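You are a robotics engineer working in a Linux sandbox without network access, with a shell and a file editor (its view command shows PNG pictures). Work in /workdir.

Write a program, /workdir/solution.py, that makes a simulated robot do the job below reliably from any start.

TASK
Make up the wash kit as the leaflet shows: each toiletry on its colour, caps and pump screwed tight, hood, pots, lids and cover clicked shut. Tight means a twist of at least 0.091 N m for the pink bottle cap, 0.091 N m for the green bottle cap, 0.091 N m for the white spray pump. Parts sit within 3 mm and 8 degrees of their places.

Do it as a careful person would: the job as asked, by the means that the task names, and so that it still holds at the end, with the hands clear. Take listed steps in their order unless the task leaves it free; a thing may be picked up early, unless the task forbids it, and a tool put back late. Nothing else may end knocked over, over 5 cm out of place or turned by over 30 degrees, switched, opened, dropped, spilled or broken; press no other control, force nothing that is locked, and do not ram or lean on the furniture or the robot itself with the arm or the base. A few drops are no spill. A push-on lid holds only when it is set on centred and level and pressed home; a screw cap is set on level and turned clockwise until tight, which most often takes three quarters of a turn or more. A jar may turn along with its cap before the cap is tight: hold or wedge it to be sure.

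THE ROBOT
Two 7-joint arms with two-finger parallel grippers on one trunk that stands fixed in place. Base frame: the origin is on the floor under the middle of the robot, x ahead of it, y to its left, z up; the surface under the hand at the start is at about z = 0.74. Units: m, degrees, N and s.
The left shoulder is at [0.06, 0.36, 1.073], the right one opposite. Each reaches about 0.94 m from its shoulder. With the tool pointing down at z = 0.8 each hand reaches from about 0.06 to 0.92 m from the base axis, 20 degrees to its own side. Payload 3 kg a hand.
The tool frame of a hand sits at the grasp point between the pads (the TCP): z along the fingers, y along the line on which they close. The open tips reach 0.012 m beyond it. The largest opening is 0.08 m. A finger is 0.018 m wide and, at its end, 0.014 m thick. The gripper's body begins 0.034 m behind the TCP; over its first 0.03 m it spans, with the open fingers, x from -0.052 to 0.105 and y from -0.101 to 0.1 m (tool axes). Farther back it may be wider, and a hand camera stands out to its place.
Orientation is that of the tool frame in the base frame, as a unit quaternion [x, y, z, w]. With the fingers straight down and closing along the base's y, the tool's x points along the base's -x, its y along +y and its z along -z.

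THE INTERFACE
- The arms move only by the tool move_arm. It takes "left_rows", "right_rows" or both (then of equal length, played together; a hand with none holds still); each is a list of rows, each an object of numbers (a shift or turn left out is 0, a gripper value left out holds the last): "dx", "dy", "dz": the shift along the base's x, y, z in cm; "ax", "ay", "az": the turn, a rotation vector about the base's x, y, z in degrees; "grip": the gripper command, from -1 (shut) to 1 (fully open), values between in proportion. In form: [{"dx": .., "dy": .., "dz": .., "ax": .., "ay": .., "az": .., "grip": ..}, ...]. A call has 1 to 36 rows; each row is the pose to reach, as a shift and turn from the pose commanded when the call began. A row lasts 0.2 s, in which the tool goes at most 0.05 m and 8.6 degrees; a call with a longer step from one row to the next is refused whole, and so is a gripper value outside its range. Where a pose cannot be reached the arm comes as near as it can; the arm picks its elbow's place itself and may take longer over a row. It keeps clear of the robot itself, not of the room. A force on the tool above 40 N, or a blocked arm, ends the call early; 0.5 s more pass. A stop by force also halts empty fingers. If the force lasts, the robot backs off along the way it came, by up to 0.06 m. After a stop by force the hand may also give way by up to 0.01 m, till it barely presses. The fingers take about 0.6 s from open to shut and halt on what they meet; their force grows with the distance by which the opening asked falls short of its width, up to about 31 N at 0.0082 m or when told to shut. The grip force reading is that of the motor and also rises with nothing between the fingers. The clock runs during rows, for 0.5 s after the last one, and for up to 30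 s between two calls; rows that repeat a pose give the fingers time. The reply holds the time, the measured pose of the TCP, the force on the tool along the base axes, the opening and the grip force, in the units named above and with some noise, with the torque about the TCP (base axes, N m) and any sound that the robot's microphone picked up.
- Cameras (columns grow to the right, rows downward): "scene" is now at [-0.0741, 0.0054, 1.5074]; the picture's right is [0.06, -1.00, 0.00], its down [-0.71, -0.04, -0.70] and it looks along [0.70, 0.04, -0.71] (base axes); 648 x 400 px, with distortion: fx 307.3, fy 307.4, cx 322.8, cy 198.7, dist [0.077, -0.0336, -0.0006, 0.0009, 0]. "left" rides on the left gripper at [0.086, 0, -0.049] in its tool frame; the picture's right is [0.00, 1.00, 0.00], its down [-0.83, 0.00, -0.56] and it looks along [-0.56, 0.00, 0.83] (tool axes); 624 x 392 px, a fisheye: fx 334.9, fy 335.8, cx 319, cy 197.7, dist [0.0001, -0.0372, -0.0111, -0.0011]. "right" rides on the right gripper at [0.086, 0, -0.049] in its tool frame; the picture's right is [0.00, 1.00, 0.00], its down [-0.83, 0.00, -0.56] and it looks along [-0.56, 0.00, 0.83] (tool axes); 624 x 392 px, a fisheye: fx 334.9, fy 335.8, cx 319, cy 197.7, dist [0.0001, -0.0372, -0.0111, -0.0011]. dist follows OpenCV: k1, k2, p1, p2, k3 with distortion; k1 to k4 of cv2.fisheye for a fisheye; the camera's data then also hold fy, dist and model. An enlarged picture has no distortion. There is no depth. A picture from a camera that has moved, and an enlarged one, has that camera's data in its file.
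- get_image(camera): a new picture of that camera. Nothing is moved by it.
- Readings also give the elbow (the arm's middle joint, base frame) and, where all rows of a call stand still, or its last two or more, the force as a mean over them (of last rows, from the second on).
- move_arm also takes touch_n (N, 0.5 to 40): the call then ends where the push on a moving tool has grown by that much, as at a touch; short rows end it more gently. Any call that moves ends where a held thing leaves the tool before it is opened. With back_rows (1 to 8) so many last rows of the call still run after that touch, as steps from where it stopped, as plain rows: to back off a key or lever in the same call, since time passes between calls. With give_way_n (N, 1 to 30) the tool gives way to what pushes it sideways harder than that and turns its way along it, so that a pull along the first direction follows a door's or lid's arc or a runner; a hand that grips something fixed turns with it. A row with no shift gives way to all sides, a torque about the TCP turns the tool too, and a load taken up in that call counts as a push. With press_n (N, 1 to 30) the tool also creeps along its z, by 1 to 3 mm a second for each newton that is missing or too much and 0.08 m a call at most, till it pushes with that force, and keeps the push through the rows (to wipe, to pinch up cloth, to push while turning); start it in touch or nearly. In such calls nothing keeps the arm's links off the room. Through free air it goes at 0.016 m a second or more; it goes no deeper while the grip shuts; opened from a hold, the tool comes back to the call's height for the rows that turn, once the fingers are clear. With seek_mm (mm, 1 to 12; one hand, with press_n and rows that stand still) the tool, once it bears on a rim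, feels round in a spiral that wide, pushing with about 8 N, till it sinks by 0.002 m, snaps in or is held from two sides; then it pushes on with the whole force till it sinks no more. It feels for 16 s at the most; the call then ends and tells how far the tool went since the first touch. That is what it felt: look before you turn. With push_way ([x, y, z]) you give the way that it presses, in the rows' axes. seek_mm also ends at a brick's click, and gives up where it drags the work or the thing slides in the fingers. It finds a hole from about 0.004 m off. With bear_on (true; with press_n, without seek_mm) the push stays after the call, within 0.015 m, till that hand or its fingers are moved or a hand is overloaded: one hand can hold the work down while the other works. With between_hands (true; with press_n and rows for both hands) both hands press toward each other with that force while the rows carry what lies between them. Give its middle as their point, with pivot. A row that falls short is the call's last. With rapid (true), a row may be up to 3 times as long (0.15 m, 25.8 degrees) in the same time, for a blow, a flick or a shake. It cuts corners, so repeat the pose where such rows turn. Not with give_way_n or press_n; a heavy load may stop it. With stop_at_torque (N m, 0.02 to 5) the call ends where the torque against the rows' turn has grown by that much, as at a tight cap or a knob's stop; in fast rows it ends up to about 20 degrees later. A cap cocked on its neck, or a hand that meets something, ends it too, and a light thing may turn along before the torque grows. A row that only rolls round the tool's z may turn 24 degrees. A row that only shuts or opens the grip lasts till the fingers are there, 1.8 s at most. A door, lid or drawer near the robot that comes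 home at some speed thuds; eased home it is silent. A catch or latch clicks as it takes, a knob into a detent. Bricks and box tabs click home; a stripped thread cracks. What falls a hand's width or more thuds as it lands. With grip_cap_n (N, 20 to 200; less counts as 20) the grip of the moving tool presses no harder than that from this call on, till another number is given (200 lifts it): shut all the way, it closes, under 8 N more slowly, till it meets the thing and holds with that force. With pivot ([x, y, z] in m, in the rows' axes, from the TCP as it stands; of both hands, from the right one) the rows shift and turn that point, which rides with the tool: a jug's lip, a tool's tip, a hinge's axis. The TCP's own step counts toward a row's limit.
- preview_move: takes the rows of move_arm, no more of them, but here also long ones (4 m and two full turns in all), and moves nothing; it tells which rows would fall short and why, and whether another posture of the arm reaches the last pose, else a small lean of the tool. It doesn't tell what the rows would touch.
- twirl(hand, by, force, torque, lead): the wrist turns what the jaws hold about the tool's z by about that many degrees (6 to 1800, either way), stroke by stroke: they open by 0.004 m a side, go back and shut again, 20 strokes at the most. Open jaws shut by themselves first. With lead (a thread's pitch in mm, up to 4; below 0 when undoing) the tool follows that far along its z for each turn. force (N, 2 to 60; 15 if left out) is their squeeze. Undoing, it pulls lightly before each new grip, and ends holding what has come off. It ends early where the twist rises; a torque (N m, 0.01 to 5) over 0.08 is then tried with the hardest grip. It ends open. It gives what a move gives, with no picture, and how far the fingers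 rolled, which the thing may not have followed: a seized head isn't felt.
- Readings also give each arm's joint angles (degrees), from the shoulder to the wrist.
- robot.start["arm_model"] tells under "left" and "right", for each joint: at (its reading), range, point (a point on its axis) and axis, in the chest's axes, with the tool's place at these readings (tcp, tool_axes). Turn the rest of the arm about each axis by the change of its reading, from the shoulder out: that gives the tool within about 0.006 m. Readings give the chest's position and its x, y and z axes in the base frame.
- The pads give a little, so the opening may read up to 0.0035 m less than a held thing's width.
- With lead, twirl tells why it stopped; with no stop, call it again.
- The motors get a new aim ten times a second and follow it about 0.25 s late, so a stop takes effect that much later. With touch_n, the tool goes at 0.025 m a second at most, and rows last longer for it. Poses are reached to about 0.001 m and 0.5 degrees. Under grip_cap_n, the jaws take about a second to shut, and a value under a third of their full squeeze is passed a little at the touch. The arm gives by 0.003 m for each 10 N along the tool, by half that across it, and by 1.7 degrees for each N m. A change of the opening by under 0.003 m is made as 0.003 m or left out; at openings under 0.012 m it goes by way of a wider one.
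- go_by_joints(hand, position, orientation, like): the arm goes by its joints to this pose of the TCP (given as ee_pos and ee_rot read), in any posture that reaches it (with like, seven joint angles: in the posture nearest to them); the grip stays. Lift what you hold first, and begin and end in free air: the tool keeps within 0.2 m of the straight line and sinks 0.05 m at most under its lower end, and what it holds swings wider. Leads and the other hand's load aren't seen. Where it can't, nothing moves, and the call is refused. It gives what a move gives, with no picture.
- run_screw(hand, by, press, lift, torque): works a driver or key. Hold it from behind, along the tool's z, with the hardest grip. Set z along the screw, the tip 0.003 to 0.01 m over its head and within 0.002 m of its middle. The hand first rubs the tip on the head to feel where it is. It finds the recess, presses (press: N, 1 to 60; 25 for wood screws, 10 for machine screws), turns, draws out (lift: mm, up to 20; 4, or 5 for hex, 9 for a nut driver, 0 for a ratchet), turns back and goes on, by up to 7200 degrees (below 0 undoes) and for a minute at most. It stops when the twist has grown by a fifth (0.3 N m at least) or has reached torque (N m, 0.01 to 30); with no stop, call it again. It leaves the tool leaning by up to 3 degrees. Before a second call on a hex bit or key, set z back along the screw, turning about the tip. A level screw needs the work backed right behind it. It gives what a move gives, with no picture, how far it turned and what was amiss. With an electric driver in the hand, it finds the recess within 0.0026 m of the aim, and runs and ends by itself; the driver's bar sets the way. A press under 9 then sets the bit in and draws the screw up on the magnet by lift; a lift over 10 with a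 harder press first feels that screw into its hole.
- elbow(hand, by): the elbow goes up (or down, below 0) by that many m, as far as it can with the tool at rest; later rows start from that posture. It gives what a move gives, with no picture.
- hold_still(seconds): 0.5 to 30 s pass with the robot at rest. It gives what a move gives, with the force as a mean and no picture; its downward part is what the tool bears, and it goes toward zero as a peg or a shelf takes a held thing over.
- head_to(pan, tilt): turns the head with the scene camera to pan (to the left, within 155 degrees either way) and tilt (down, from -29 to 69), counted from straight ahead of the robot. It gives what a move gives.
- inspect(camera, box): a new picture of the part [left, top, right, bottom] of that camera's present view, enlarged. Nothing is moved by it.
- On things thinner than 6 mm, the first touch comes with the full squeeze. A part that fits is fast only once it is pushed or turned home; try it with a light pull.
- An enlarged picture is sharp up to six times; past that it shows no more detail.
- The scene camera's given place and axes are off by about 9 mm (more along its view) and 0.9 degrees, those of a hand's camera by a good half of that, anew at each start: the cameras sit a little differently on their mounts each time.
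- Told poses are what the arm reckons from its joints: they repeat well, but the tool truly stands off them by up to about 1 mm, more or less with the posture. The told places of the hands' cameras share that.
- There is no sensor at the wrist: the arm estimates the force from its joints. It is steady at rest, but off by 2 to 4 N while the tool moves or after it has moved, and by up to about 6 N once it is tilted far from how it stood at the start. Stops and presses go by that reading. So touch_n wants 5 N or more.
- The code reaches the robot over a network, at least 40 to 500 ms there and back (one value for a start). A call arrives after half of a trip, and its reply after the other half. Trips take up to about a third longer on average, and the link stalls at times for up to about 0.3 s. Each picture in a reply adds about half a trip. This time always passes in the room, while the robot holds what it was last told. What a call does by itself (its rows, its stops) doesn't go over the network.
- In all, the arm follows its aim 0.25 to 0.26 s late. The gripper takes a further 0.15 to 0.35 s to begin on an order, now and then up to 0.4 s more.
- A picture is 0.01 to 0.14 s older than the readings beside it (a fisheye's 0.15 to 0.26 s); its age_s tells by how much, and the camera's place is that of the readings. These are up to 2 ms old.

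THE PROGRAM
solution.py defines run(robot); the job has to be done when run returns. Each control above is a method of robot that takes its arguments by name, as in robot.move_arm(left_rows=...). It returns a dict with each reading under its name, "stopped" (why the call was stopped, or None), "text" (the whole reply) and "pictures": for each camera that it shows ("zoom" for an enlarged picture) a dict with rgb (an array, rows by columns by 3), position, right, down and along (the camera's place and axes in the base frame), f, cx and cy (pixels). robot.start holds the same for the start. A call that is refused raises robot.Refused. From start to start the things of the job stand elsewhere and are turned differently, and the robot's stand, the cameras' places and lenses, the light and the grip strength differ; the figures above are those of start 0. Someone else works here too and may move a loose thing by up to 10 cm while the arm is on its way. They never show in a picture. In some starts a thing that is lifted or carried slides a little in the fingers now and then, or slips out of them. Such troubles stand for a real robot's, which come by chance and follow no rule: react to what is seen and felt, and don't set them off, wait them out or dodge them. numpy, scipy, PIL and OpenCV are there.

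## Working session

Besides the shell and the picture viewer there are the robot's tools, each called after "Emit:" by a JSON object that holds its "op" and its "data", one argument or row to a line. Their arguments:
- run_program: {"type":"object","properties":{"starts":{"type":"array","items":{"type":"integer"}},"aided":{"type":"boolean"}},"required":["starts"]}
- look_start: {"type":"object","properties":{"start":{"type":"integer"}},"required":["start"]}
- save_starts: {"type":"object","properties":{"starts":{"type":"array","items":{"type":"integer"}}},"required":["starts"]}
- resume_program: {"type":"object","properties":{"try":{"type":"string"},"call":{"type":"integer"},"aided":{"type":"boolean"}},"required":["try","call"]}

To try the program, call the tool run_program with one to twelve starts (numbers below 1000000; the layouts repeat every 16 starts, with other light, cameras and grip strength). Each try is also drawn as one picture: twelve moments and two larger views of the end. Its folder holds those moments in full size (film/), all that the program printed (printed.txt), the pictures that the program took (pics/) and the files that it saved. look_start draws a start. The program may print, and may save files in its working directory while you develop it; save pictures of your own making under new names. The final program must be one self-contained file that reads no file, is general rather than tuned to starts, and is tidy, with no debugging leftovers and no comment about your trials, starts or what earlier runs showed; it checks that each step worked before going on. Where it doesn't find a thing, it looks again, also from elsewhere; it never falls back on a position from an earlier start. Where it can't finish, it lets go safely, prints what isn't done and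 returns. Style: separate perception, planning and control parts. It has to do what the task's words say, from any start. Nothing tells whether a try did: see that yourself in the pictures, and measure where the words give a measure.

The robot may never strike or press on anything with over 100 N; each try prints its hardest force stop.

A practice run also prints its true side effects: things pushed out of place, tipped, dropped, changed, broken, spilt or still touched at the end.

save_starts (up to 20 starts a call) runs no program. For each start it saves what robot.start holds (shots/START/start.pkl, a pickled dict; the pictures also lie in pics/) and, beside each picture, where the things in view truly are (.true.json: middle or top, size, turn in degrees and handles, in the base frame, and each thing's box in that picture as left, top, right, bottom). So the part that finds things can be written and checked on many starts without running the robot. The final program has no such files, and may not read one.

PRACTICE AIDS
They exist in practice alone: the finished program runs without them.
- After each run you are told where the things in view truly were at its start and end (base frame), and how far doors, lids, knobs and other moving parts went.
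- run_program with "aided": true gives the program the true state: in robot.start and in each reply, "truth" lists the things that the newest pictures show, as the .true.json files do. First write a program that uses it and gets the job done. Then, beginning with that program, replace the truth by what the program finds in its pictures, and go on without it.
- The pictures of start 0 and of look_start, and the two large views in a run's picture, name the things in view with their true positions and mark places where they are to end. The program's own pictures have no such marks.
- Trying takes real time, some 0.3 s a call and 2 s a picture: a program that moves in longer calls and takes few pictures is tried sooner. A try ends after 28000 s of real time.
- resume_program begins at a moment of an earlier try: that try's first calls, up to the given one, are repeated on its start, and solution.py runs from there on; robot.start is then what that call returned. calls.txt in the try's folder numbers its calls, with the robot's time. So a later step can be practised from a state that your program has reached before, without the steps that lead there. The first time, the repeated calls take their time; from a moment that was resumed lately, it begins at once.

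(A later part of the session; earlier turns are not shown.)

```bash
cd /workdir; cat src/2_perception.py
```

```text
# ======================================================================================
# Perception
# ======================================================================================

TABLE_TINT = np.array([1.05, 1.0, 0.86], np.float32)
HUES = {  # hue, its tolerance, least and greatest saturation
    "pink": (340, 20, 0.22, 1.1), "soap": (0, 26, 0.10, 0.36), "green": (120, 35, 0.22, 1.1),
    "blue": (210, 22, 0.26, 1.1), "navy": (212, 26, 0.16, 1.1), "purple": (275, 30, 0.16, 1.1),
    "orange": (26, 7.5, 0.58, 1.1), "yellow": (47, 8, 0.48, 1.1),
}


def likeness(rgb, colour):
    """0 to 1: how well pixels (balanced, table brightness near 1) show a colour."""
    hsv = cv2.cvtColor(np.ascontiguousarray(rgb, np.float32), cv2.COLOR_RGB2HSV)
    hue, saturation, value = hsv[..., 0], hsv[..., 1], hsv[..., 2]
    if colour == "black":
        return ramp(value, 0.42, 0.30) * ramp(saturation * value, 0.13, 0.08)
    if colour == "white":
        return ramp(saturation, 0.155, 0.115) * ramp(value, 0.5, 0.65)
    if colour == "pale":
        return ramp(saturation, 0.3, 0.1) * ramp(value, 0.35, 0.55)
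    if colour == "paper":
        return ramp(saturation, 0.155, 0.125) * ramp(value, 0.8, 0.9)
    middle, tolerance, least, most = HUES[colour]
    like = (ramp(abs(wrap(hue - middle)), 1.2 * tolerance, 0.8 * tolerance) * ramp(value, 0.04, 0.1)
            * ramp(saturation, 0.85 * least, 1.15 * least) * ramp(saturation, most + 0.05, most - 0.05))
    return np.maximum(like, ramp(value, 0.32, 0.24) * ramp(saturation * value, 0.1, 0.06)) if colour == "navy" else like


def told_pose(picture):
    axes = np.array([picture["right"], picture["down"], picture["along"]]).T
    return make_pose(1000 * np.array(picture["position"]), Rotation.from_matrix(axes).as_matrix())


class Camera:
    """A hand's camera, with what has been learnt of its mount, lens and colour cast."""

    def __init__(self, picture, tool):
        self.lens = picture
        self.told_mount = inverse(tool) @ told_pose(picture)
        self.mount_error, self.focus, self.gain = np.eye(4), 1.0, None

    @property
    def mount(self):
        return self.told_mount @ self.mount_error

    def balance(self, rgb):
        """Learns the colour cast from a picture that is mostly table."""
        pixels = rgb.reshape(-1, 3).astype(np.float32)
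        table = pixels[(pixels.max(axis=1) < 248) & (pixels[:, 1] > 0.7 * np.median(pixels[:, 1]))
                       & (pixels[:, 2] < 0.95 * pixels[:, 1])]
        self.gain = TABLE_TINT / np.median(table / table[:, 1:2], axis=0)

    def box_round(self, tool, points):
        """The part of the fisheye picture that holds the points."""
        local = apply(inverse(tool @ self.mount), points)
        aside = np.hypot(local[:, 0], local[:, 1]) + 1e-9
        angle = np.minimum(np.arctan2(aside, local[:, 2]), 1.0)
        bent = angle * np.polyval(list(self.lens["dist"])[::-1] + [1], angle ** 2)
        pixels = local[:, :2] * (self.lens["f"] * bent / aside)[:, None] + (self.lens["cx"], self.lens["cy"])
        size = np.array(self.lens["rgb"].shape[1::-1])
        low = np.clip(pixels.min(axis=0), 0, size - 60)
        high = np.clip(np.maximum(pixels.max(axis=0), low + 60), 0, size)
        return [int(v) for v in (*low, *high)]


class View:
    """An enlarged picture, which has no distortion."""

    def __init__(self, picture, camera):
        if camera.gain is None:
            camera.balance(picture["rgb"])
        self.picture, self.camera, self.told = picture, camera, told_pose(picture)
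        image = cv2.GaussianBlur(picture["rgb"].astype(np.float32), (0, 0), 0.8) * camera.gain
        self.image = image / np.percentile(image[::4, ::4, 1], 80)
        self.size = np.array(image.shape[1::-1])
        self.centre = np.array([picture["cx"], picture["cy"]])

    @property
    def pose(self):
        return self.told @ self.camera.mount_error

    @property
    def focal(self):
        return self.picture["f"] * self.camera.focus

    def project(self, points):
        local = apply(inverse(self.pose), points)
        return self.centre + self.focal * local[..., :2] / np.maximum(local[..., 2:], 5)

    def depth(self, points):
        return apply(inverse(self.pose), points)[..., 2]

    def scale(self, point):
        """Pixels for each mm at a point."""
        return self.focal / max(self.depth(point), 5)

    def on_level(self, pixel, z):
        eye = self.pose
        ray = eye[:3, :3] @ np.r_[(np.asarray(pixel) - self.centre) / self.focal, 1]
        return eye[:3, 3] + ray * (z - eye[2, 3]) / min(ray[2], -0.05)

    def holds(self, pixels, margin=0):
        return ((pixels >= margin) & (pixels < self.size - margin)).all(axis=-1)

    def sample(self, pixels):
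        pixels = pixels.astype(np.float32)
        return cv2.remap(self.image, pixels[..., 0], pixels[..., 1], cv2.INTER_LINEAR, borderMode=cv2.BORDER_REPLICATE)

    def hidden(self, points, clutter):
        """Which of the points lie behind a cloud of other points."""
        if clutter is None or not len(points):
            return np.zeros(len(points), bool)
        cell = 2.5 * self.scale(points.mean(axis=0))
        nearest = np.full((self.size / cell).astype(int) + 1, 1e4, np.float32)
        pixels, depth = self.project(clutter), self.depth(clutter)
        seen = self.holds(pixels) & (depth > 20)
        np.minimum.at(nearest, tuple((pixels[seen] / cell).astype(int).T), depth[seen])
        nearest = cv2.morphologyEx(nearest, cv2.MORPH_OPEN, np.ones((3, 3)))
        index = (np.clip(self.project(points), 0, self.size - 1) / cell).astype(int)
        return nearest[tuple(index.T)] < self.depth(points) - 4


@dataclass
class Edges:
    """Points on a shape's outline (in its own frame), and where a picture shows them."""
    points: np.ndarray
    normals: np.ndarray
    pixels: np.ndarray
    strength: np.ndarray
    hollow: np.ndarray

    def misfit(self, view, pose):
        """How far, in mm, each point lies outside its edge in the picture."""
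        places = apply(pose, self.points)
        return ((view.project(places) - self.pixels) * self.normals).sum(axis=1) * view.depth(places) / view.focal


@dataclass
class Sighting:
    """support: the share of the expected edges that show; detail: the share that are the rims of hollows and show."""
    pose: np.ndarray
    support: float
    edges: Edges = None
    detail: float = 0.0

    @property
    def merit(self):
        return self.support + 0.5 * self.detail


def outline(view, shape, pose, clutter=None):
    """The points of a shape at which a picture should show edges, their outward normals, and what lies inside."""
    loops = []
    for k, piece in enumerate(shape.pieces + shape.frames):
        corners = piece.reshape(-1, 3)
        hull = cv2.convexHull(view.project(apply(pose, corners)).astype(np.float32), returnPoints=False)
        loops.append((corners[hull[:, 0]], shape.colour if k < len(shape.pieces) else "hollow"))
    hulls = [view.project(apply(pose, loop)).astype(np.float32) for loop, _ in loops[:len(shape.pieces)]]
    points, normals, kinds = [], [], []
    for k, (loop, kind) in enumerate(loops + shape.rims):
        length = np.linalg.norm(loop - np.roll(loop, 1, axis=0), axis=1).sum()
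        local = resample(loop, np.clip(shape.radius / 18, length / 100, length / 16))
        pixels = view.project(apply(pose, local))
        way, area = np.roll(pixels, -1, axis=0) - np.roll(pixels, 1, axis=0), cv2.contourArea(pixels.astype(np.float32), True)
        way *= np.sign(area) / (np.linalg.norm(way, axis=1)[:, None] + 1e-9)
        keep = view.holds(pixels, 4) & (k < len(loops) or area < -0.03 * cv2.arcLength(pixels.astype(np.float32), True) ** 2)
        for m, hull in enumerate(hulls if k < len(loops) else []):
            if m != k:
                keep &= [cv2.pointPolygonTest(hull, tuple(pixel), True) < -1 for pixel in pixels]
        points.append(local[keep])
        normals.append(way[keep, ::-1] * (1, -1))
        kinds += [kind] * keep.sum()
    points, normals, kinds = np.vstack(points), np.vstack(normals), np.array(kinds)
    seen = ~view.hidden(apply(pose, points), clutter)
    return points[seen], normals[seen], kinds[seen]


def edge_scores(view, pixels, normals, kinds, steps):
    """For steps along each normal: how much the picture there looks like the edge that is expected."""
    strips = view.sample(pixels[:, None] + steps[None, :, None] * normals[:, None])
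    slope = gaussian_filter1d(strips, 2, axis=1, order=1) / (uniform_filter1d(strips.max(axis=2), 9, axis=1) + 0.15)[..., None]
    scores = np.linalg.norm(slope, axis=2)
    for kind in set(kinds):
        rows = kinds == kind
        if kind == "hollow":
            scores[rows] *= slope[rows].sum(axis=2) > 0
        else:
            like = uniform_filter1d(likeness(strips[rows], "pale" if kind == "white" else kind), 5, axis=1)
            scores[rows] *= np.roll(like, 6, axis=1) * (1 - 0.7 * np.roll(like, -6, axis=1))
    scores[:, :6] = scores[:, -6:] = 0
    return np.sqrt(scores / (scores + 0.04))


def match_edges(view, shape, pose, span, clutter=None, vote=False):
    """Finds the shape's edges within span mm; with vote, round the common shift that suits most of them."""
    points, normals, kinds = outline(view, shape, pose, clutter)
    if len(points) < 12:
        return None
    pixels = view.project(apply(pose, points))
    reach = max(span * view.scale(apply(pose, shape.middle)), 2.0)
    steps = np.arange(-np.ceil(1.5 * reach) - 4, np.ceil(1.5 * reach) + 4.1, 0.5)
    scores = edge_scores(view, pixels, normals, kinds, steps)
    rows, expected = np.arange(len(points)), np.zeros(len(points))
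    if vote:
        grid = np.linspace(-reach, reach, 21)
        shifts = np.array(list(itertools.product(grid, grid)))
        broad = maximum_filter1d(scores, int(reach / 3) | 1, axis=1)
        columns = np.rint(2 * (shifts @ normals.T - steps[0])).astype(int)
        votes = (broad[rows, columns] ** 2).sum(axis=1) * (1 - 0.05 * (shifts ** 2).sum(axis=1) / reach ** 2)
        expected, reach = normals @ shifts[votes.argmax()], max(reach / 3, 2.0)
    best = (scores * np.exp(-0.5 * ((steps - expected[:, None]) / reach) ** 4)).argmax(axis=1)
    return Edges(points, normals, pixels + steps[best, None] * normals, ramp(scores[rows, best], 0.15, 0.45), kinds == "hollow")


def fit_shape(views, shape, guess, sigma, span, clutter=None, about=None):
    """Refines a pose on the edges in pictures. sigma tells how far it may shift and turn, in the frame given by about."""
    middle = apply(guess, shape.middle)
    about = guess @ upright(*shape.middle) if about is None else about
    sigma = np.array(sigma, float)
    change = np.zeros(6)

    def moved(vector):
        return about @ twist(vector) @ inverse(about) @ guess

    def misfit_at(vector):
        return np.concatenate([edges.misfit(view, moved(vector)) for view, edges in matches])

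    fine = max(0.25, *(1.0 / view.scale(middle) for view in views))
    for k, width in enumerate((span, max(span / 3, 3 * fine), 3 * fine, 2 * fine)):
        matches = [(view, edges) for view in views if (edges := match_edges(view, shape, moved(change), width, clutter, vote=k == 0))]
        if not matches:
            return Sighting(guess, 0.0)
        strength = np.concatenate([edges.strength for _, edges in matches])
        for softness in (1.0, 0.5, 0.3, 0.3):
            misfit = misfit_at(change)
            slopes = np.stack([(misfit_at(change + 0.01 * e) - misfit) / 0.01 for e in np.eye(6)], axis=1)
            weights = strength / (1 + (misfit / (softness * width)) ** 2) ** 2 * 12 * len(matches) / len(misfit) / (0.4 * fine) ** 2
            normal = slopes.T @ (slopes * weights[:, None]) + np.diag(sigma ** -2)
            change -= np.linalg.solve(normal, slopes.T @ (weights * misfit) + change / sigma ** 2)
    shown = strength * (abs(misfit_at(change)) < 1.6 * fine)
    hollow = np.concatenate([edges.hollow for _, edges in matches])
    return Sighting(moved(change), float(shown.mean()), matches[0][1], float(np.mean(shown * hollow)))


def standing(shape, shift=10.0, height=0.3):
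    """The sigma of a thing that stands on a known level. A divider may lean in its slot."""
    return shift, shift, height, 3.0 if shape in DIVIDERS else 0.05, 0.05, 10.0 if shape.period else 0.01


def silhouette(view, shape, pose, shrink):
    """A template that rewards the shape's colour inside its outline and punishes it round about."""
    hulls = [cv2.convexHull(view.project(apply(pose, piece.reshape(-1, 3))).astype(np.float32))[:, 0] * shrink
             for piece in shape.pieces]
    corner = np.floor(np.vstack(hulls).min(axis=0)) - 5
    inside = np.zeros((np.vstack(hulls).max(axis=0) - corner + 6).astype(int)[::-1], np.uint8)
    for hull in hulls:
        cv2.fillConvexPoly(inside, np.rint(16 * (hull - corner)).astype(np.int32), 1, shift=4)
    border = cv2.dilate(inside, np.ones((9, 9))) - cv2.dilate(inside, np.ones((3, 3)))
    return (inside / inside.sum() - border / border.sum()).astype(np.float32), corner


def rough_places(view, shape, level, yaws, rest=np.eye(4)):
    """Poses, best first, at which a shape that stands, or lies as rest tells, covers a patch of its colour."""
    mask = likeness(view.image, shape.colour)
    _, _, stats, centres = cv2.connectedComponentsWithStats((mask > 0.5).astype(np.uint8))
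    found = []
    for (left, top, width, height, area), centre in zip(stats[1:], centres[1:]):
        middle = view.on_level(centre, level + apply(rest, shape.middle)[2])
        extent = shape.radius * view.scale(middle)
        if area < max(12, 0.03 * extent ** 2) or view.depth(middle) > 900:
            continue
        shrink = min(1.0, max(24 / extent, 1.0 / view.scale(middle)))
        small = cv2.resize(mask, None, fx=shrink, fy=shrink, interpolation=cv2.INTER_AREA)
        options = []
        for yaw in yaws:
            pose = upright(*middle[:2], level, yaw) @ rest
            for _ in range(2):
                template, corner = silhouette(view, shape, pose, shrink)
                rim = np.array(template.shape[::-1])
                if rim.max() > 700:
                    break
                padded = cv2.copyMakeBorder(small, rim[1], rim[1], rim[0], rim[0], cv2.BORDER_CONSTANT)
                low = (np.array([left, top]) * shrink).astype(int)
                high = (np.array([left + width, top + height]) * shrink).astype(int) + 2 * rim
                response = cv2.matchTemplate(padded[low[1]:high[1], low[0]:high[0]], template, cv2.TM_CCORR)
                _, score, _, at = cv2.minMaxLoc(response)
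                anchor = apply(pose, shape.middle)
                place = view.on_level(view.project(anchor) + (low + at - rim - corner) / shrink, anchor[2])
                pose = upright(*(place - anchor)[:2]) @ pose
                if np.linalg.norm(place - anchor) < 0.3 * shape.radius:
                    options.append((score, pose))
                    break
        found += sorted(options, key=lambda option: -option[0])[:1]
    return [pose for score, pose in sorted(found, key=lambda option: -option[0]) if score > 0.3]


def detect(view, shape, level, clutter=None, most=4):
    """Sightings of a standing shape anywhere in a picture, best first."""
    yaws = np.arange(0, shape.period, 270 / shape.radius) - 90 - shape.period / 2 if shape.period else [-90]
    sightings = []
    for pose in rough_places(view, shape, level, yaws)[:most]:
        if view.holds(view.project(apply(pose, shape.corners))).mean() > 0.7:
            sightings.append(fit_shape([view], shape, pose, standing(shape), 4, clutter))
    return sorted(sightings, key=lambda sighting: -sighting.support)


def candidates(views, shape, level):
    """Distinct poses on the table, best first, at which any of the views shows a standing shape."""
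    places = []
    for sighting in sorted((s for view in views for s in detect(view, shape, level)), key=lambda s: -s.support):
        if sighting.support > 0.5 and 480 < sighting.pose[0, 3] < 1020 and all(distance(sighting.pose, p) > 5 for p in places):
            places.append(righted(sighting.pose))
    return places


def board_candidates(views, slots, level, yaws=()):
    """Poses of a board at which one of the parts in its slots is where a view shows such a part."""
    seen = {SHAPES[name]: level + slot[2, 3] for name, slot in slots.items()}
    seen = {shape: candidates(views, shape, height)[:5] for shape, height in seen.items()}
    pairs = [(slot, pose, SHAPES[name].period) for name, slot in slots.items() for pose in seen[SHAPES[name]]]
    boards = []
    for slot, pose, period in pairs:
        turns = [yaw_of(pose), yaw_of(pose) + period] if period else [
            bearing_of(other - pose) - bearing_of(other_slot - slot) for other_slot, other, _ in pairs
            if other_slot is not slot and abs(offset(other, pose) - offset(other_slot, slot)) < 5] + list(yaws)
        for board in (upright(*pose[:3, 3], yaw) @ inverse(slot) for yaw in turns):
            if all(distance(board, known) > 5 or abs(wrap(yaw_of(board) - yaw_of(known))) > 5 for known in boards):
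                boards.append(board)
    return boards


def detect_case(view, level, slack=0.3, filled=()):
    """The case, found by the pattern of its coloured dots, or of the parts in the cells that are filled."""
    dots = {}
    for colour in CELLS:
        _, _, stats, centres = cv2.connectedComponentsWithStats((likeness(view.image, colour) > 0.5).astype(np.uint8))
        places = [view.on_level(centre, level + FLOOR) for centre in centres[1:]]
        dots[colour] = [place[:2] for place, area in zip(places, stats[1:, 4]) if 200 < area / view.scale(place) ** 2 < 1200]
        if colour in filled:
            dots[colour] = [sighting.pose[:2, 3] for sighting in detect(view, SHAPES[IN_CELLS[colour]], level + FLOOR, most=2)]
    best, best_score = None, 2.7 if filled else 3.0
    for first, second in itertools.combinations(CELLS, 2):
        for a, b in itertools.product(dots[first], dots[second]):
            u, v = b - a, np.subtract(CELLS[second], CELLS[first])
            yaw = np.degrees(np.arctan2(u[1], u[0]) - np.arctan2(v[1], v[0]))
            pose = upright(*(a + b) / 2, level, yaw) @ upright(*-np.add(CELLS[first], CELLS[second]) / 2)
            score = sum(max([ramp(np.linalg.norm(apply(pose, (*cell, 0))[:2] - dot), 15, 3) for dot in dots[colour]] + [0])
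                        for colour, cell in CELLS.items())
            if score > best_score:
                best, best_score = pose, score
    if best is None:
        return None
    walls = apply(best, CASE.points)
    sigma = (10, 10, slack, 0.1 * slack, 0.1 * slack, 5)
    rough = fit_shape([view], CASE, best, sigma, 8, walls)
    return fit_shape([view], CASE, rough.pose, sigma, 2, apply(rough.pose, CASE.points))


def calibrate(camera, sightings, level, slack):
    """Adjusts a camera's mount and focus so that its views of the case agree. Returns the case's pose."""
    first = sightings[0][1].pose

    def adopt(values):
        camera.mount_error, camera.focus = twist(values[:6]), 1 + values[6] / 100
        return upright(values[7], values[8], level + slack * values[9], values[10])

    def misfits(values):
        case = adopt(values)
        return np.concatenate([s.edges.misfit(view, case) * s.edges.strength for view, s in sightings] + [values[[6, 9]]])

    values = np.r_[np.zeros(7), first[:2, 3], 0, yaw_of(first)]
    for softness in (3.0, 0.5, 0.2):
        values = least_squares(misfits, values, loss="soft_l1", f_scale=softness).x
    return adopt(values)


def showing(views, shape, pose, clutter, share=0.75):
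    """The views that have most of a shape in plain sight."""
    corners = apply(pose, shape.corners)
    return [view for view in views if (view.holds(view.project(corners)) & ~view.hidden(corners, clutter)).mean() > share]


def confirm(views, shape, pose, clutter):
    """A pose as all the views that show it agree on it, and how well they bear it out."""
    sightings = [fit_shape([view], shape, pose, standing(shape, 2), 3, clutter) for view in showing(views, shape, pose, clutter)]
    if not sightings:
        return Sighting(pose, 0.0)
    best, count = max(sightings, key=lambda sighting: sighting.support), len(sightings)
    return Sighting(best.pose, (sum(s.support for s in sightings) + 0.3) / (count + 0.5), detail=sum(s.detail for s in sightings) / count)


def by_notches(views, shape, pose):
    """A divider's pose, turned over if its notches show on the other edge."""
    def contrast(way):
        patch = np.array(list(itertools.product((-1.5, 0, 1.5), (-1, 1), (-3, 0, 3))))
        notches = apply(way, np.array(NOTCHES[shape])[:, None] + patch)
        plate = apply(way, np.array(NOTCHES[shape])[:, None] + patch + (9, 0, 0))
        return sum(abs(view.sample(view.project(notches)) - view.sample(view.project(plate))).mean() for view in views)

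    return max(pose, pose @ make_pose(2 * shape.middle, turn("x", 180)), key=contrast)


def detect_fallen(views, shape, level, clutter, guesses):
    """Sightings, each in two views or more, of a shape that may lie in any way and on anything."""
    def fit(among, pose, span):
        own_axis = 8.0 if shape.period else 0.01
        return fit_shape(among, whole, pose, (12, 12, 12, 10, 10, own_axis), span, clutter)

    whole, seeds = uncovered(shape), []
    for view, tilt in itertools.product(views, (0, *FALLS[shape].tilts)):
        yaws = np.arange(0, 360 if tilt % 180 else shape.period or 1, 400 / whole.radius)
        for pose in rough_places(view, whole, level, yaws, resting(whole, turn("x", tilt)))[:3]:
            flip = upright(*apply(pose, whole.middle), 180) @ upright(*-apply(pose, whole.middle))
            seeds += [fit([view], way, 4) for way in (pose, flip @ pose)[:1 + bool(tilt % 180)]]
    sightings = []
    for pose in guesses + [seed.pose for seed in sorted(seeds, key=lambda seed: -seed.merit)[:14] if seed.support > 0.45]:
        among = showing(views, whole, pose, clutter, 0.55)
        if len(among) > 1:
            sighting = fit(among, fit(among, pose, 8).pose, 2)
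            if shape in DIVIDERS and tilt_of(sighting.pose) > 25:
                sighting.pose = by_notches(among, shape, sighting.pose)
            sightings.append(replace(sighting, support=(len(among) * sighting.support + 0.3) / (len(among) + 0.5)))
    return [s for s in sightings if -3 < apply(s.pose, shape.points)[:, 2].min() - level < 100]


def leaflet_points(views, level):
    """Points on the leaflet, which leans back behind the work: a large patch of paper white with a straight foot."""
    feet = {}
    for view in views:
        _, labels, stats, _ = cv2.connectedComponentsWithStats((likeness(view.image, "paper")[::4, ::4] > 0.5).astype(np.uint8))
        for label in np.flatnonzero(stats[1:, 4] > 250) + 1:
            places = np.array([view.on_level(4 * pixel[::-1], level) for pixel in np.argwhere(labels == label)])
            if places[:, 0].min() > 800:
                for x, y, _ in places:
                    feet[round(y / 10)] = min(feet.get(round(y / 10), x), x)
    feet = np.array([(x, 10 * k, level) for k, x in feet.items() if x < 1080]).reshape(-1, 3)
    lines = [abs(feet[:, 0] - x - slope * feet[:, 1]) < 6 for x in range(850, 1080, 2) for slope in np.arange(-0.4, 0.4, 0.02)]
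    return (feet[max(lines, key=np.sum), None] + np.linspace(0, 1, 25)[:, None] * LEAFLET_SLOPE).reshape(-1, 3)


def label_yaw(view, pose, clutter):
    """The yaw of a bottle, from the edges of its label; None if neither shows."""
    angles = np.arange(0, 360, 2.0)
    around = np.c_[np.cos(np.radians(angles)), np.sin(np.radians(angles)), 0 * angles]
    foot = pose[:3, 3]
    points = foot + 20 * around[None] + np.arange(26, 50, 2)[:, None, None] * (0, 0, 1)
    toward = view.pose[:3, 3] - foot
    facing = around[:, :2] @ toward[:2] / np.linalg.norm(toward[:2]) > 0.4
    free = facing & ~view.hidden(points.reshape(-1, 3), clutter).reshape(points.shape[:2]) & view.holds(view.project(points))
    saturation = cv2.cvtColor(view.sample(view.project(points)), cv2.COLOR_RGB2HSV)[..., 1]
    seen = free.sum(axis=0) >= 4
    white = ramp((ramp(saturation, 0.3, 0.2) * free).sum(axis=0) / np.maximum(free.sum(axis=0), 1), 0.15, 0.45)
    if not 4 < white[seen].sum() < seen.sum() - 3:
        return None
    errors = [abs((abs(wrap(angles - centre)) < 52) - white)[seen].sum() for centre in np.arange(360)]
    return wrap(np.argmin(gaussian_filter1d(errors, 1.5, mode="wrap")) + 90.0)
```

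```bash
cd /workdir; sed -n 1,380p src/3_planning.py
```

```text
# ======================================================================================
# Planning
# ======================================================================================

DOWN = np.diag([-1.0, 1.0, -1.0])
TIP, FINGER_HALF = 13.0, 9.0
CAMERA_PLACE, CAMERA_SLANT = np.array([86.0, 0.0, -49.0]), 34.06
CLEAR_HEIGHT, SINKING = NOMINAL_TABLE + 240, 55.0
UPPER_ARM, FOREARM, WRIST_OFFSET, HAND_LENGTH = 326.6, 392.8, 88.0, 207.0
BODY = np.array([  # boxes in the tool's frame, for y > 0: x from, to; y from, to; z from, to
    (-19, 19, -102, 102, -48, -34), (-24, 24, -102, 102, -66, -48), (-32, 32, -102, 102, -126, -66),
    (-53, -24, -21, 21, -77, -39), (72, 110, -15, 15, -86, -46), (24, 91, -7, 7, -104, -68),
    (-48, 48, -48, 48, -280, -100)], float)
FINGER = np.array([(-9, 9, 0, 14, -7, 8), (-10.5, 10.5, 0, 20, -16, -7), (-10.5, 10.5, 0, 26.5, -35, -16)], float)
BODY_POINTS = surface([block(z0, z1, (x1 - x0) / 2, y1, ((x0 + x1) / 2, 0)) for x0, x1, _, y1, z0, z1 in BODY], 10)


def attitude(heading, pitch=0.0):
    """The tool's axes. At heading 0 the camera is on the robot's side; pitch turns the fingers away from it."""
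    return turn("ZY", (heading, -pitch)) @ DOWN


def heading_of(tool):
    return yaw_of(tool[:3, :3] @ DOWN)


def hand_boxes(opening):
    return np.vstack([BODY, FINGER + np.array([0, 0, 1, 1, 0, 0]) * opening / 2])


def finger_points(opening, step=1.5):
    boxes = FINGER + np.array([0, 0, 1, 1, 0, 0]) * opening / 2
    points = surface([block(z0, z1 + (TIP - z1) * (z1 > 0), x1, (y1 - y0) / 2, (0, (y0 + y1) / 2)) for _, x1, y0, y1, z0, z1 in boxes], step)
    return np.vstack([points, points * (1, -1, 1)])


def box_gaps(points, boxes):
    """The distance of each point to the nearest box; below 0 inside one."""
    gaps = np.maximum(boxes[:, 0::2] - points[:, None], points[:, None] - boxes[:, 1::2])
    return (np.linalg.norm(np.maximum(gaps, 0), axis=2) + np.minimum(gaps.max(axis=2), 0)).min(axis=1)


class Reach:
    """What an arm can do, with its elbow up."""

    def __init__(self, sign):
        self.sign, self.shoulder = sign, np.array([60.0, 360.0 * sign, 1073.0])

    def bearing(self, place):
        return np.degrees(np.arctan2(*(place - self.shoulder)[1::-1]))

    def posture(self, tool):
        """How far the wrist is from the shoulder, its roll from mid-range, its bend, and the forearm's roll."""
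        axis = tool[:3, 2]
        hinge = tool[:3, 3] - HAND_LENGTH * axis - self.shoulder
        across = np.r_[hinge[:2], 0] / np.linalg.norm(hinge[:2])
        for _ in range(5):
            wrist = hinge - WRIST_OFFSET * across
            span, level = np.linalg.norm(wrist), np.linalg.norm(wrist[:2])
            corner = np.arccos(min(1.0, (span ** 2 + FOREARM ** 2 - UPPER_ARM ** 2) / (2 * span * FOREARM)))
            slope = np.arctan2(wrist[2], level) - corner - np.radians(12)
            forearm = np.r_[np.cos(slope) * wrist[:2] / level, np.sin(slope)]
            aside = forearm - (forearm @ axis) * axis
            across = across + 2 * aside / np.linalg.norm(aside)
            across = across - (across @ axis) * axis
            across /= np.linalg.norm(across)
        roll = np.degrees(np.arctan2(across @ tool[:3, 1], -across @ tool[:3, 0]))
        outward = np.arctan2(axis[1] * forearm[0] - axis[0] * forearm[1], (axis @ forearm) * forearm[2] - axis[2])
        return span, wrap(roll - 45 * self.sign), np.degrees(np.arcsin(np.linalg.norm(aside))), np.degrees(outward)

    def cost(self, tool):
        span, roll, bend, outward = self.posture(tool)
        strains = np.array([(span - 680) / 34, (abs(roll) - 100) / 50, (25 - bend) / 16, (abs(outward) - 85) / 60])
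        return 3 * (np.maximum(strains, 0) ** 2).sum() if strains.max() <= 1 else np.inf

    def passes(self, start, end):
        """Whether the wrist can follow a straight move."""
        return all(self.cost(tool) < np.inf for tool in self.between(start, end, np.linspace(0, 1, 2 + int(self.sweep(start, end)[1] / 5))))

    def unwound(self, tool):
        """The tool's heading, counted the way that the wrist turns to get there, and its lean about x and y."""
        near = self.bearing(tool[:3, 3]) - self.posture(tool)[1] - 45 * self.sign
        lean = np.array([tool[1, 2], -tool[0, 2]]) / np.sinc(np.arccos(min(1, -tool[2, 2])) / np.pi)
        return np.r_[near + wrap(heading_of(tool) - near), np.degrees(lean)]

    def between(self, start, end, fractions):
        first, last = self.unwound(start), self.unwound(end)
        steps = [(start[:3, 3] + f * (end - start)[:3, 3], first + f * (last - first)) for f in fractions]
        return [twist((*place, *lean, 0)) @ make_pose(rotation=attitude(heading)) for place, (heading, *lean) in steps]

    def sweep(self, start, end):
        """The length of a move, and the angle that it turns."""
        turned = self.unwound(end) - self.unwound(start)
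        return distance(start, end), abs(turned[0]) + np.linalg.norm(turned[1:])

    def paced(self, line, speed):
        """Poses, one for each row, that go along a line of poses, ease in and out, and sink slowly where they may meet something."""
        def duration(start, end):
            length, angle = self.sweep(start, end)
            sunk = min(start[2, 3], CLEAR_HEIGHT) - min(end[2, 3], CLEAR_HEIGHT)
            return max(length / speed * 5, sunk / SINKING * 5, angle / 7.5) + 1e-6

        rows = np.cumsum([0, *map(duration, line, line[1:])])
        count = int(np.ceil(rows[-1] + 1.05)) if rows[-1] > 0.002 else 0
        pace = np.minimum(np.minimum(np.arange(1, count + 1), np.arange(count, 0, -1)), 2.0)
        at = np.interp(np.cumsum(pace) / max(pace.sum(), 1) * rows[-1], rows, np.arange(len(line)))
        return [self.between(line[k], line[k + 1], [f - k])[0] for k, f in zip(np.minimum(at, len(line) - 2).astype(int), at)]


class Obstacles:
    """Points on things, and the table."""

    def __init__(self, points, table):
        self.points, self.table = points, table

    def near(self, place, radius):
        return Obstacles(self.points[np.linalg.norm(self.points[:, :2] - place[:2], axis=1) < radius], self.table)

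    def gap(self, frame, boxes, enough=30.0):
        """How far boxes in a frame (mirrored in its y) are from the nearest thing."""
        up = frame[2, :3] * (1, -np.sign(frame[2, 1]), 1)
        lowest = frame[2, 3] + np.minimum(boxes[:, 0::2] * up, boxes[:, 1::2] * up).sum(axis=1).min()
        local = apply(inverse(frame), self.points[self.points[:, 2] > lowest - enough])
        local[:, 1] = abs(local[:, 1])
        local = local[((local > boxes[:, 0::2].min(axis=0) - enough) & (local < boxes[:, 1::2].max(axis=0) + enough)).all(axis=1)]
        return min(box_gaps(local, boxes).min(initial=enough), lowest - self.table)

    def hand_gap(self, tool, opening, lifts=(0,), enough=8.0):
        """The least room round the hand as it comes straight down to a pose."""
        boxes, least = hand_boxes(opening), enough
        for lift in lifts:
            least = min(least, self.gap(raised(tool, lift), boxes, enough))
            if least < 0:
                break
        return least

    def relief(self, margin):
        """A function that tells how high things stand within a margin of places, (x, y)."""
        def cells(places):
            return tuple(np.clip((places[..., k] - low) / 4, 0, 399).astype(int) for k, low in enumerate((0, -800)))

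        heights = np.full((400, 400), self.table, np.float32)
        np.maximum.at(heights, cells(self.points), self.points[:, 2])
        heights = cv2.dilate(heights, cv2.getStructuringElement(cv2.MORPH_ELLIPSE, (margin // 2 + 1,) * 2))
        return lambda places: heights[cells(places)]

    def shade(self, eye, points):
        """The share of the points that cannot be seen from a place."""
        rays = points - eye
        lengths = np.linalg.norm(rays, axis=1)
        along = (self.points - eye) @ (rays / lengths[:, None]).T
        aside = ((self.points - eye) ** 2).sum(axis=1)[:, None] - along ** 2
        return ((aside < 9) & (along > 0) & (along < lengths - 5)).any(axis=0).mean()


def cheapest(options, cost, most=1):
    """The best of (least cost, option) pairs by a further cost, which is worked out only where it can matter."""
    best = []
    for least, option in sorted(options, key=lambda pair: pair[0]):
        if least == np.inf or len(best) >= most and least >= best[most - 1][0]:
            break
        best = sorted(best + [(least + cost(option), option)], key=lambda pair: pair[0])
    return [pair for pair in best[:most] if pair[0] < np.inf]


def room_cost(gap, wanted=6.0, least=0.5):
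    return 12 * ramp(gap, wanted, 0) ** 2 if gap >= least else np.inf


def viewpoint(target, heading, slant, span):
    """The tool's pose at which its camera looks at a point, slant degrees off the vertical."""
    axes = attitude(heading, slant - CAMERA_SLANT)
    along = np.array([-np.sin(np.radians(CAMERA_SLANT)), 0, np.cos(np.radians(CAMERA_SLANT))])
    return make_pose(target - axes @ (span * along + CAMERA_PLACE), axes)


def plan_look(reach, obstacles, points, heading, slant, span, screens=None, wanted=None):
    """A free pose, near the one asked for, that faces the points and sees the wanted ones past the screens."""
    target, wanted = (points.min(axis=0) + points.max(axis=0)) / 2, points if wanted is None else wanted
    obstacles, screens = obstacles.near(target, span + 250), (screens or obstacles).near(target, span)
    options = []
    for swing, lean, farther in itertools.product(range(-180, 180, 20), (0, -12, 10, 22), (0, 35, 80)):
        tool = viewpoint(target, heading + swing, slant + lean, span + farther)
        options.append((abs(swing) / 40 + abs(lean) / 12 + farther / 50 + reach.cost(tool), tool))

    def cost(tool):
        return (room_cost(obstacles.hand_gap(tool, 80, enough=18), 18, 10)
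                + 8 * screens.shade(apply(tool, CAMERA_PLACE), wanted[::max(1, len(wanted) // 16)]))

    best = cheapest(options, cost)
    if not best:
        raise Trouble("there is no place to look from")
    return best[0][1]


def plan_way(reach, obstacles, start, end, opening, margin=12.0):
    """Up, across and down with an empty hand. One that goes far stays above anything that may stand on the table."""
    def clear(tool):
        return obstacles.hand_gap(tool, opening, enough=margin) >= margin

    length, angle = reach.sweep(start, end)
    if offset(start, end) > 150:
        obstacles = Obstacles(obstacles.points, obstacles.table + TUBE.height)
    fractions = np.linspace(0, 1, int(max(length / 20, angle / 10)) + 2)
    low = min(start[2, 3], end[2, 3])
    for height in np.arange(low, low + 330, 10):
        corners = [raised(pose, max(height - pose[2, 3], 0)) for pose in (start, end)]
        if all(map(clear, corners)) and all(map(clear, reach.between(*corners, fractions))):
            return corners + [end]
    raise Trouble("there is no free way")


SWERVES = [np.zeros(2)] + [far * turn("z", angle)[:2, 0] for far in (110, 230) for angle in range(0, 360, 45)]


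def plan_carry(reach, obstacles, start, end, opening, load):
    """Up, along a curve and down with a load, given as points in the tool's frame. The curve keeps it low
    and over the bare table as far as it can."""
    def profile(places):
        steps = np.linalg.norm(np.gradient(places, axis=0), axis=1)
        needed = (near(places[:, None] + swept[..., :2]) + 14 - swept[..., 2]).max(axis=1)
        needed[[0, -1]] = np.maximum(needed[[0, -1]] + (6, 0), (start[2, 3], end[2, 3]))
        heights = (needed - 1.5 * abs(steps.cumsum() - steps.cumsum()[:, None])).max(axis=1)
        lengths = np.maximum(np.hypot(steps, np.gradient(heights)), 3 * angle / len(places))
        lengths[[0, -1]] += 0.4 * (heights[[0, -1]] - (start[2, 3], end[2, 3]))
        risks = (0.25 + ramp(heights + underside[:, 2] - obstacles.table, 10, 80) + 3 * ramp(places[:, 0], 570, 520)
                 + 1.2 * (around(places + underside[:, :2]) > obstacles.table + 5))
        return lengths @ risks if steps.max() < 16 else np.inf, np.c_[places, heights]

    def tools(line):
        return [make_pose(place, axes) for place, axes in zip(line, rotations)]

    length, angle = reach.sweep(start, end)
    along = np.linspace(0, 1, int(min(8 + length / 5 + angle / 5, 90)))[:, None]
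    rotations = np.array([tool[:3, :3] for tool in reach.between(start, end, along[:, 0])])
    swept = np.vstack([BODY_POINTS, finger_points(opening, 7), load[::4]]).astype(np.float32) @ rotations.transpose(0, 2, 1).astype(np.float32)
    underside = np.c_[rotations[:, :2] @ load.mean(axis=0), (rotations[:, 2] @ load.T).min(axis=1)]
    near, around = obstacles.relief(20), obstacles.relief(36)
    straight = start[:2, 3] + along * (end - start)[:2, 3]
    curves = [straight + 3 * along * (1 - along) * ((1 - along) * first + along * last) for first in SWERVES for last in SWERVES]
    _, line = cheapest([profile(curve.astype(np.float32)) for curve in curves],
                       lambda line: 10 * np.minimum([reach.cost(tool) for tool in tools(line)[::4]], 50).sum())[0]
    return tools(line)[0], tools(line), end


@dataclass
class Hold:
    """A way to take a thing. spots: where the fingertips come down to, in its own frame; turns: headings
    of the hand in that frame; drop: how far above its seat it has to be let go for the fingers to fit;
    grope: how much deeper the fingers go, so that they surely bear on what is round a thing that stands out little."""
    width: float
    spots: tuple
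    turns: tuple = (0,)
    pitches: tuple = (0,)
    drop: float = 0.0
    play: float = 14.0
    squeeze: float = 5.5
    release: float = 7.0
    risk: float = 0.0
    grope: float = 0.0


ANY_TURN = tuple(range(0, 360, 15))
LEANS = (0, 15, -15, 25, -25, 35, -35, 45, -45)
WALL_HOLDS = [Hold(3, ((0, -53.5, 16), (-54, -53.5, 16), (54, -53.5, 16)), (0, 180), (0, 15, -15), play=16),
              Hold(3, ((-80.5, -27, 16), (80.5, -27, 16), (-80.5, 27, 16), (80.5, 27, 16)), (90, 270), (0, 15, -15), play=16)]
RACK_HOLDS = [Hold(4, ((0, 0, 8),), (0, 180), (0, 15, -15))]
HOLDS = {
    **{SHAPES[f"{colour} bottle"]: [Hold(20, ((0, 0, 63.5),), ANY_TURN, (0, 15, -15, 25, -25))] for colour in ("pink", "green", "blue")},
    **{SHAPES[f"{colour} cap"]: [Hold(27.4, ((0, 0, 6),), squeeze=10)] for colour in ("pink", "green")},
    SHAPES["hood"]: [Hold(23.6, ((0, 0, 7),))],
    SHAPES["orange pot"]: [Hold(43, ((0, 0, 15),), pitches=LEANS, drop=6, squeeze=4)],
    SHAPES["purple pot"]: [Hold(43, ((0, 0, 9),), pitches=LEANS, squeeze=4)],
    SHAPES["pot lid"]: [Hold(43.4, ((0, 0, 2.5),), pitches=LEANS)],
    NOZZLE: [Hold(20, ((0, 0, 7),)), Hold(20, ((0, 0, 6.5),), pitches=LEANS[1:7], risk=5)],
    PUMP: [Hold(27.4, ((0, 0, 56),), squeeze=10)],
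    HOLDER: [Hold(40.6, ((0, 0, 10),), pitches=LEANS, drop=11)],
    SOAP: [Hold(32.8, ((0, 0, 12.5),), pitches=LEANS, drop=6.5)]
    + [Hold(32.8, ((-side * back, 0, z),), pitches=(side * lean,), drop=19 - z)
       for side in (1, -1) for lean, back, z in ((15, 16, 9), (25, 16, 7), (35, 14, 7))],
    SOAP_LID: [Hold(45.5, ((-side * back, 0, 7.3),), pitches=(side * 15, side * 22), drop=5, squeeze=3, release=0, risk=1.5 * (back - 19))
               for side in (1, -1) for back in (19, 20.5, 22, 23.5, 25)],
    TUBE: [Hold(2.5, ((0, 0, 83),), (0, 180), (0, 15, -15), play=20)],
    COVER: [Hold(14.5, ((0, 0, 100.5),), play=20, squeeze=10), Hold(58, ((0, 0, 100.5),), (90,), LEANS[1:], squeeze=10)],
    LONG_DIVIDER: [Hold(4, ((0, 0, 8), (14, 0, 8), (-14, 0, 8)), pitches=(0, 15, -15))],
    SHORT_DIVIDER: [Hold(4, ((-15, 0, 8), (15, 0, 8), (-30, 0, 8), (30, 0, 8)), pitches=(0, 15, -15))],
}
TABLE_HOLDS = {  # what may stand far off can also be taken across its corners
    SOAP: [Hold(32.8, ((0, 0, 8),), pitches=LEANS)],
    SOAP_LID: [Hold(46.2, ((0, 0, 6),), pitches=LEANS), Hold(57, ((0, 0, 6),), (45,), LEANS, risk=3)],
    COVER: HOLDS[COVER] + [Hold(59, ((0, 0, 100.5),), (77, 90, 103), LEANS + (55, -55), squeeze=10, risk=3)],
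}
APPROACH = (0, 12, 25, 40, 60, 85)
PAD_SPOTS = ((0, 3), (0, 8), (5, 8), (-5, 8))  # x and z in the tool's frame
GROPE = 2.5
MEETING = (620, 0, 920)  # where one hand passes a thing to the other
ROOM_FOR_SOAP_LID = upright(-3.2, 3.2)  # the pots wait there, off the middle of their cell


@dataclass
class Transfer:
    """grasp: the tool in the thing's frame; spins: the turns about its axis that are applied at its source and goal."""
    hold: Hold
    grasp: np.ndarray
    spins: tuple


def table_holds(shape):
    """The holds by which a thing is moved about on the open table."""
    return TABLE_HOLDS.get(shape) or [replace(hold, drop=0, pitches=LEANS) for hold in HOLDS[shape]]


def fingertips_at(point, heading, pitch):
    """The tool's pose at which the lowest edge of the fingers is at a point."""
    axes = attitude(heading, pitch)
    corner = axes @ (FINGER_HALF * np.sign(pitch), 0, TIP)
    contact = axes @ (0.7 * FINGER_HALF * np.clip(pitch / 25, -1, 1), 0, TIP)
    return make_pose(point - np.r_[contact[:2], corner[2]], axes)


def best_spin(reach, obstacles, pose, period, grasp, opening, like=None):
    """Of the turns that leave a thing looking the same, the one at which a grasp is easiest, after its cost.
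    like: a pose of the tool from which it should not have to turn far."""
    def tool(spin):
        return pose @ upright(yaw=spin) @ grasp

    def turning(spin):
        return abs(wrap(heading_of(tool(spin)) - reach.bearing(pose[:3, 3]))) / 200 if like is None else reach.sweep(like, tool(spin))[1] / 90

    options = [(reach.cost(tool(spin)) + turning(spin), spin) for spin in range(0, 360, period or 15)]
    best = cheapest(options, lambda spin: room_cost(obstacles.hand_gap(tool(spin), opening, APPROACH)))
    return best[0] if best else (np.inf, 0)


def plan_transfers(reach, obstacles, source, goal, period, holds, most):
    """Ways to take a thing from one pose to another, each after its cost, best first."""
    options = [(abs(pitch) / 15 + hold.drop / 5 + hold.risk + k / 2, Transfer(hold, fingertips_at(np.array(spot), heading, pitch), ()))
               for hold in holds for k, spot in enumerate(hold.spots) for heading in hold.turns for pitch in hold.pitches]
    at_source, at_goal = obstacles.near(source[:3, 3], 330), obstacles.near(goal[:3, 3], 330)

    def cost(way):
        put = best_spin(reach, at_goal, raised(goal, way.hold.drop), period, way.grasp, way.hold.width + way.hold.release)
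        if put[0] == np.inf:
            return np.inf
        take = best_spin(reach, at_source, source, period, way.grasp, way.hold.width + way.hold.play, goal @ upright(yaw=put[1]) @ way.grasp)
        way.spins = take[1], put[1]
        return take[0] + put[0] + (period > 0 and take[1] != put[1])

    return cheapest(options, cost, most)


def taking_cost(reach, obstacles, tool, opening):
    """The cost of coming down to a pose with the very tips of the fingers clear."""
    cost = reach.cost(tool)
    if cost == np.inf or obstacles.hand_gap(tool @ upright(z=TIP - FINGER[0, 5]), opening) < 0.3:
        return np.inf
    return cost + room_cost(obstacles.hand_gap(tool, opening, APPROACH), 4, 0.8) / 3


def fallen_grasps(reach, obstacles, shape, pose):
    """Ways, each after its cost, to take a fallen thing with the fingers closing level and square to its axis."""
    sides = sorted(range(0, 360, shape.period or 10), key=lambda side: abs((pose @ upright(yaw=side))[2, 1]))
    sides = [90, 270] if shape is TUBE else range(0, 360, shape.period or 30) if abs(pose[2, 2]) > 0.99 else sides[:2]
    obstacles, ways = obstacles.near(pose[:3, 3], 330), []
    for side, (height, width), pitch, (x, z) in itertools.product(sides, FALLS[shape].waists, range(0, 360, 6), PAD_SPOTS):
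        grasp = upright(z=height, yaw=side) @ make_pose(rotation=attitude(0, pitch)) @ upright(-x, 0, -z)
        if (pose @ grasp)[2, 2] < -0.4 and box_gaps(apply(inverse(grasp), shape.points[::5]), BODY).min() > 1.5:
            for play in (14, 6):
                cost = taking_cost(reach, obstacles, pose @ grasp, width + play) + (abs(x) + z) / 6 + (14 - play) / 3
                if cost < np.inf:
                    ways.append((cost, side, Transfer(Hold(width, (), play=play, squeeze=4.5), grasp, (0, 0))))
                    break
    return sorted(ways, key=lambda way: way[0])


def plan_righting(reach, obstacles, shape, pose, spots):
    """Ways to turn a fallen thing onto its foot at one of some spots, or onto its side if it is upside down:
    (transfer, goal), best first. The hand turns about the line on which its fingers close."""
    def cost(option):
        way, lean, spot = option["way"], option["lean"], option["spot"]
```

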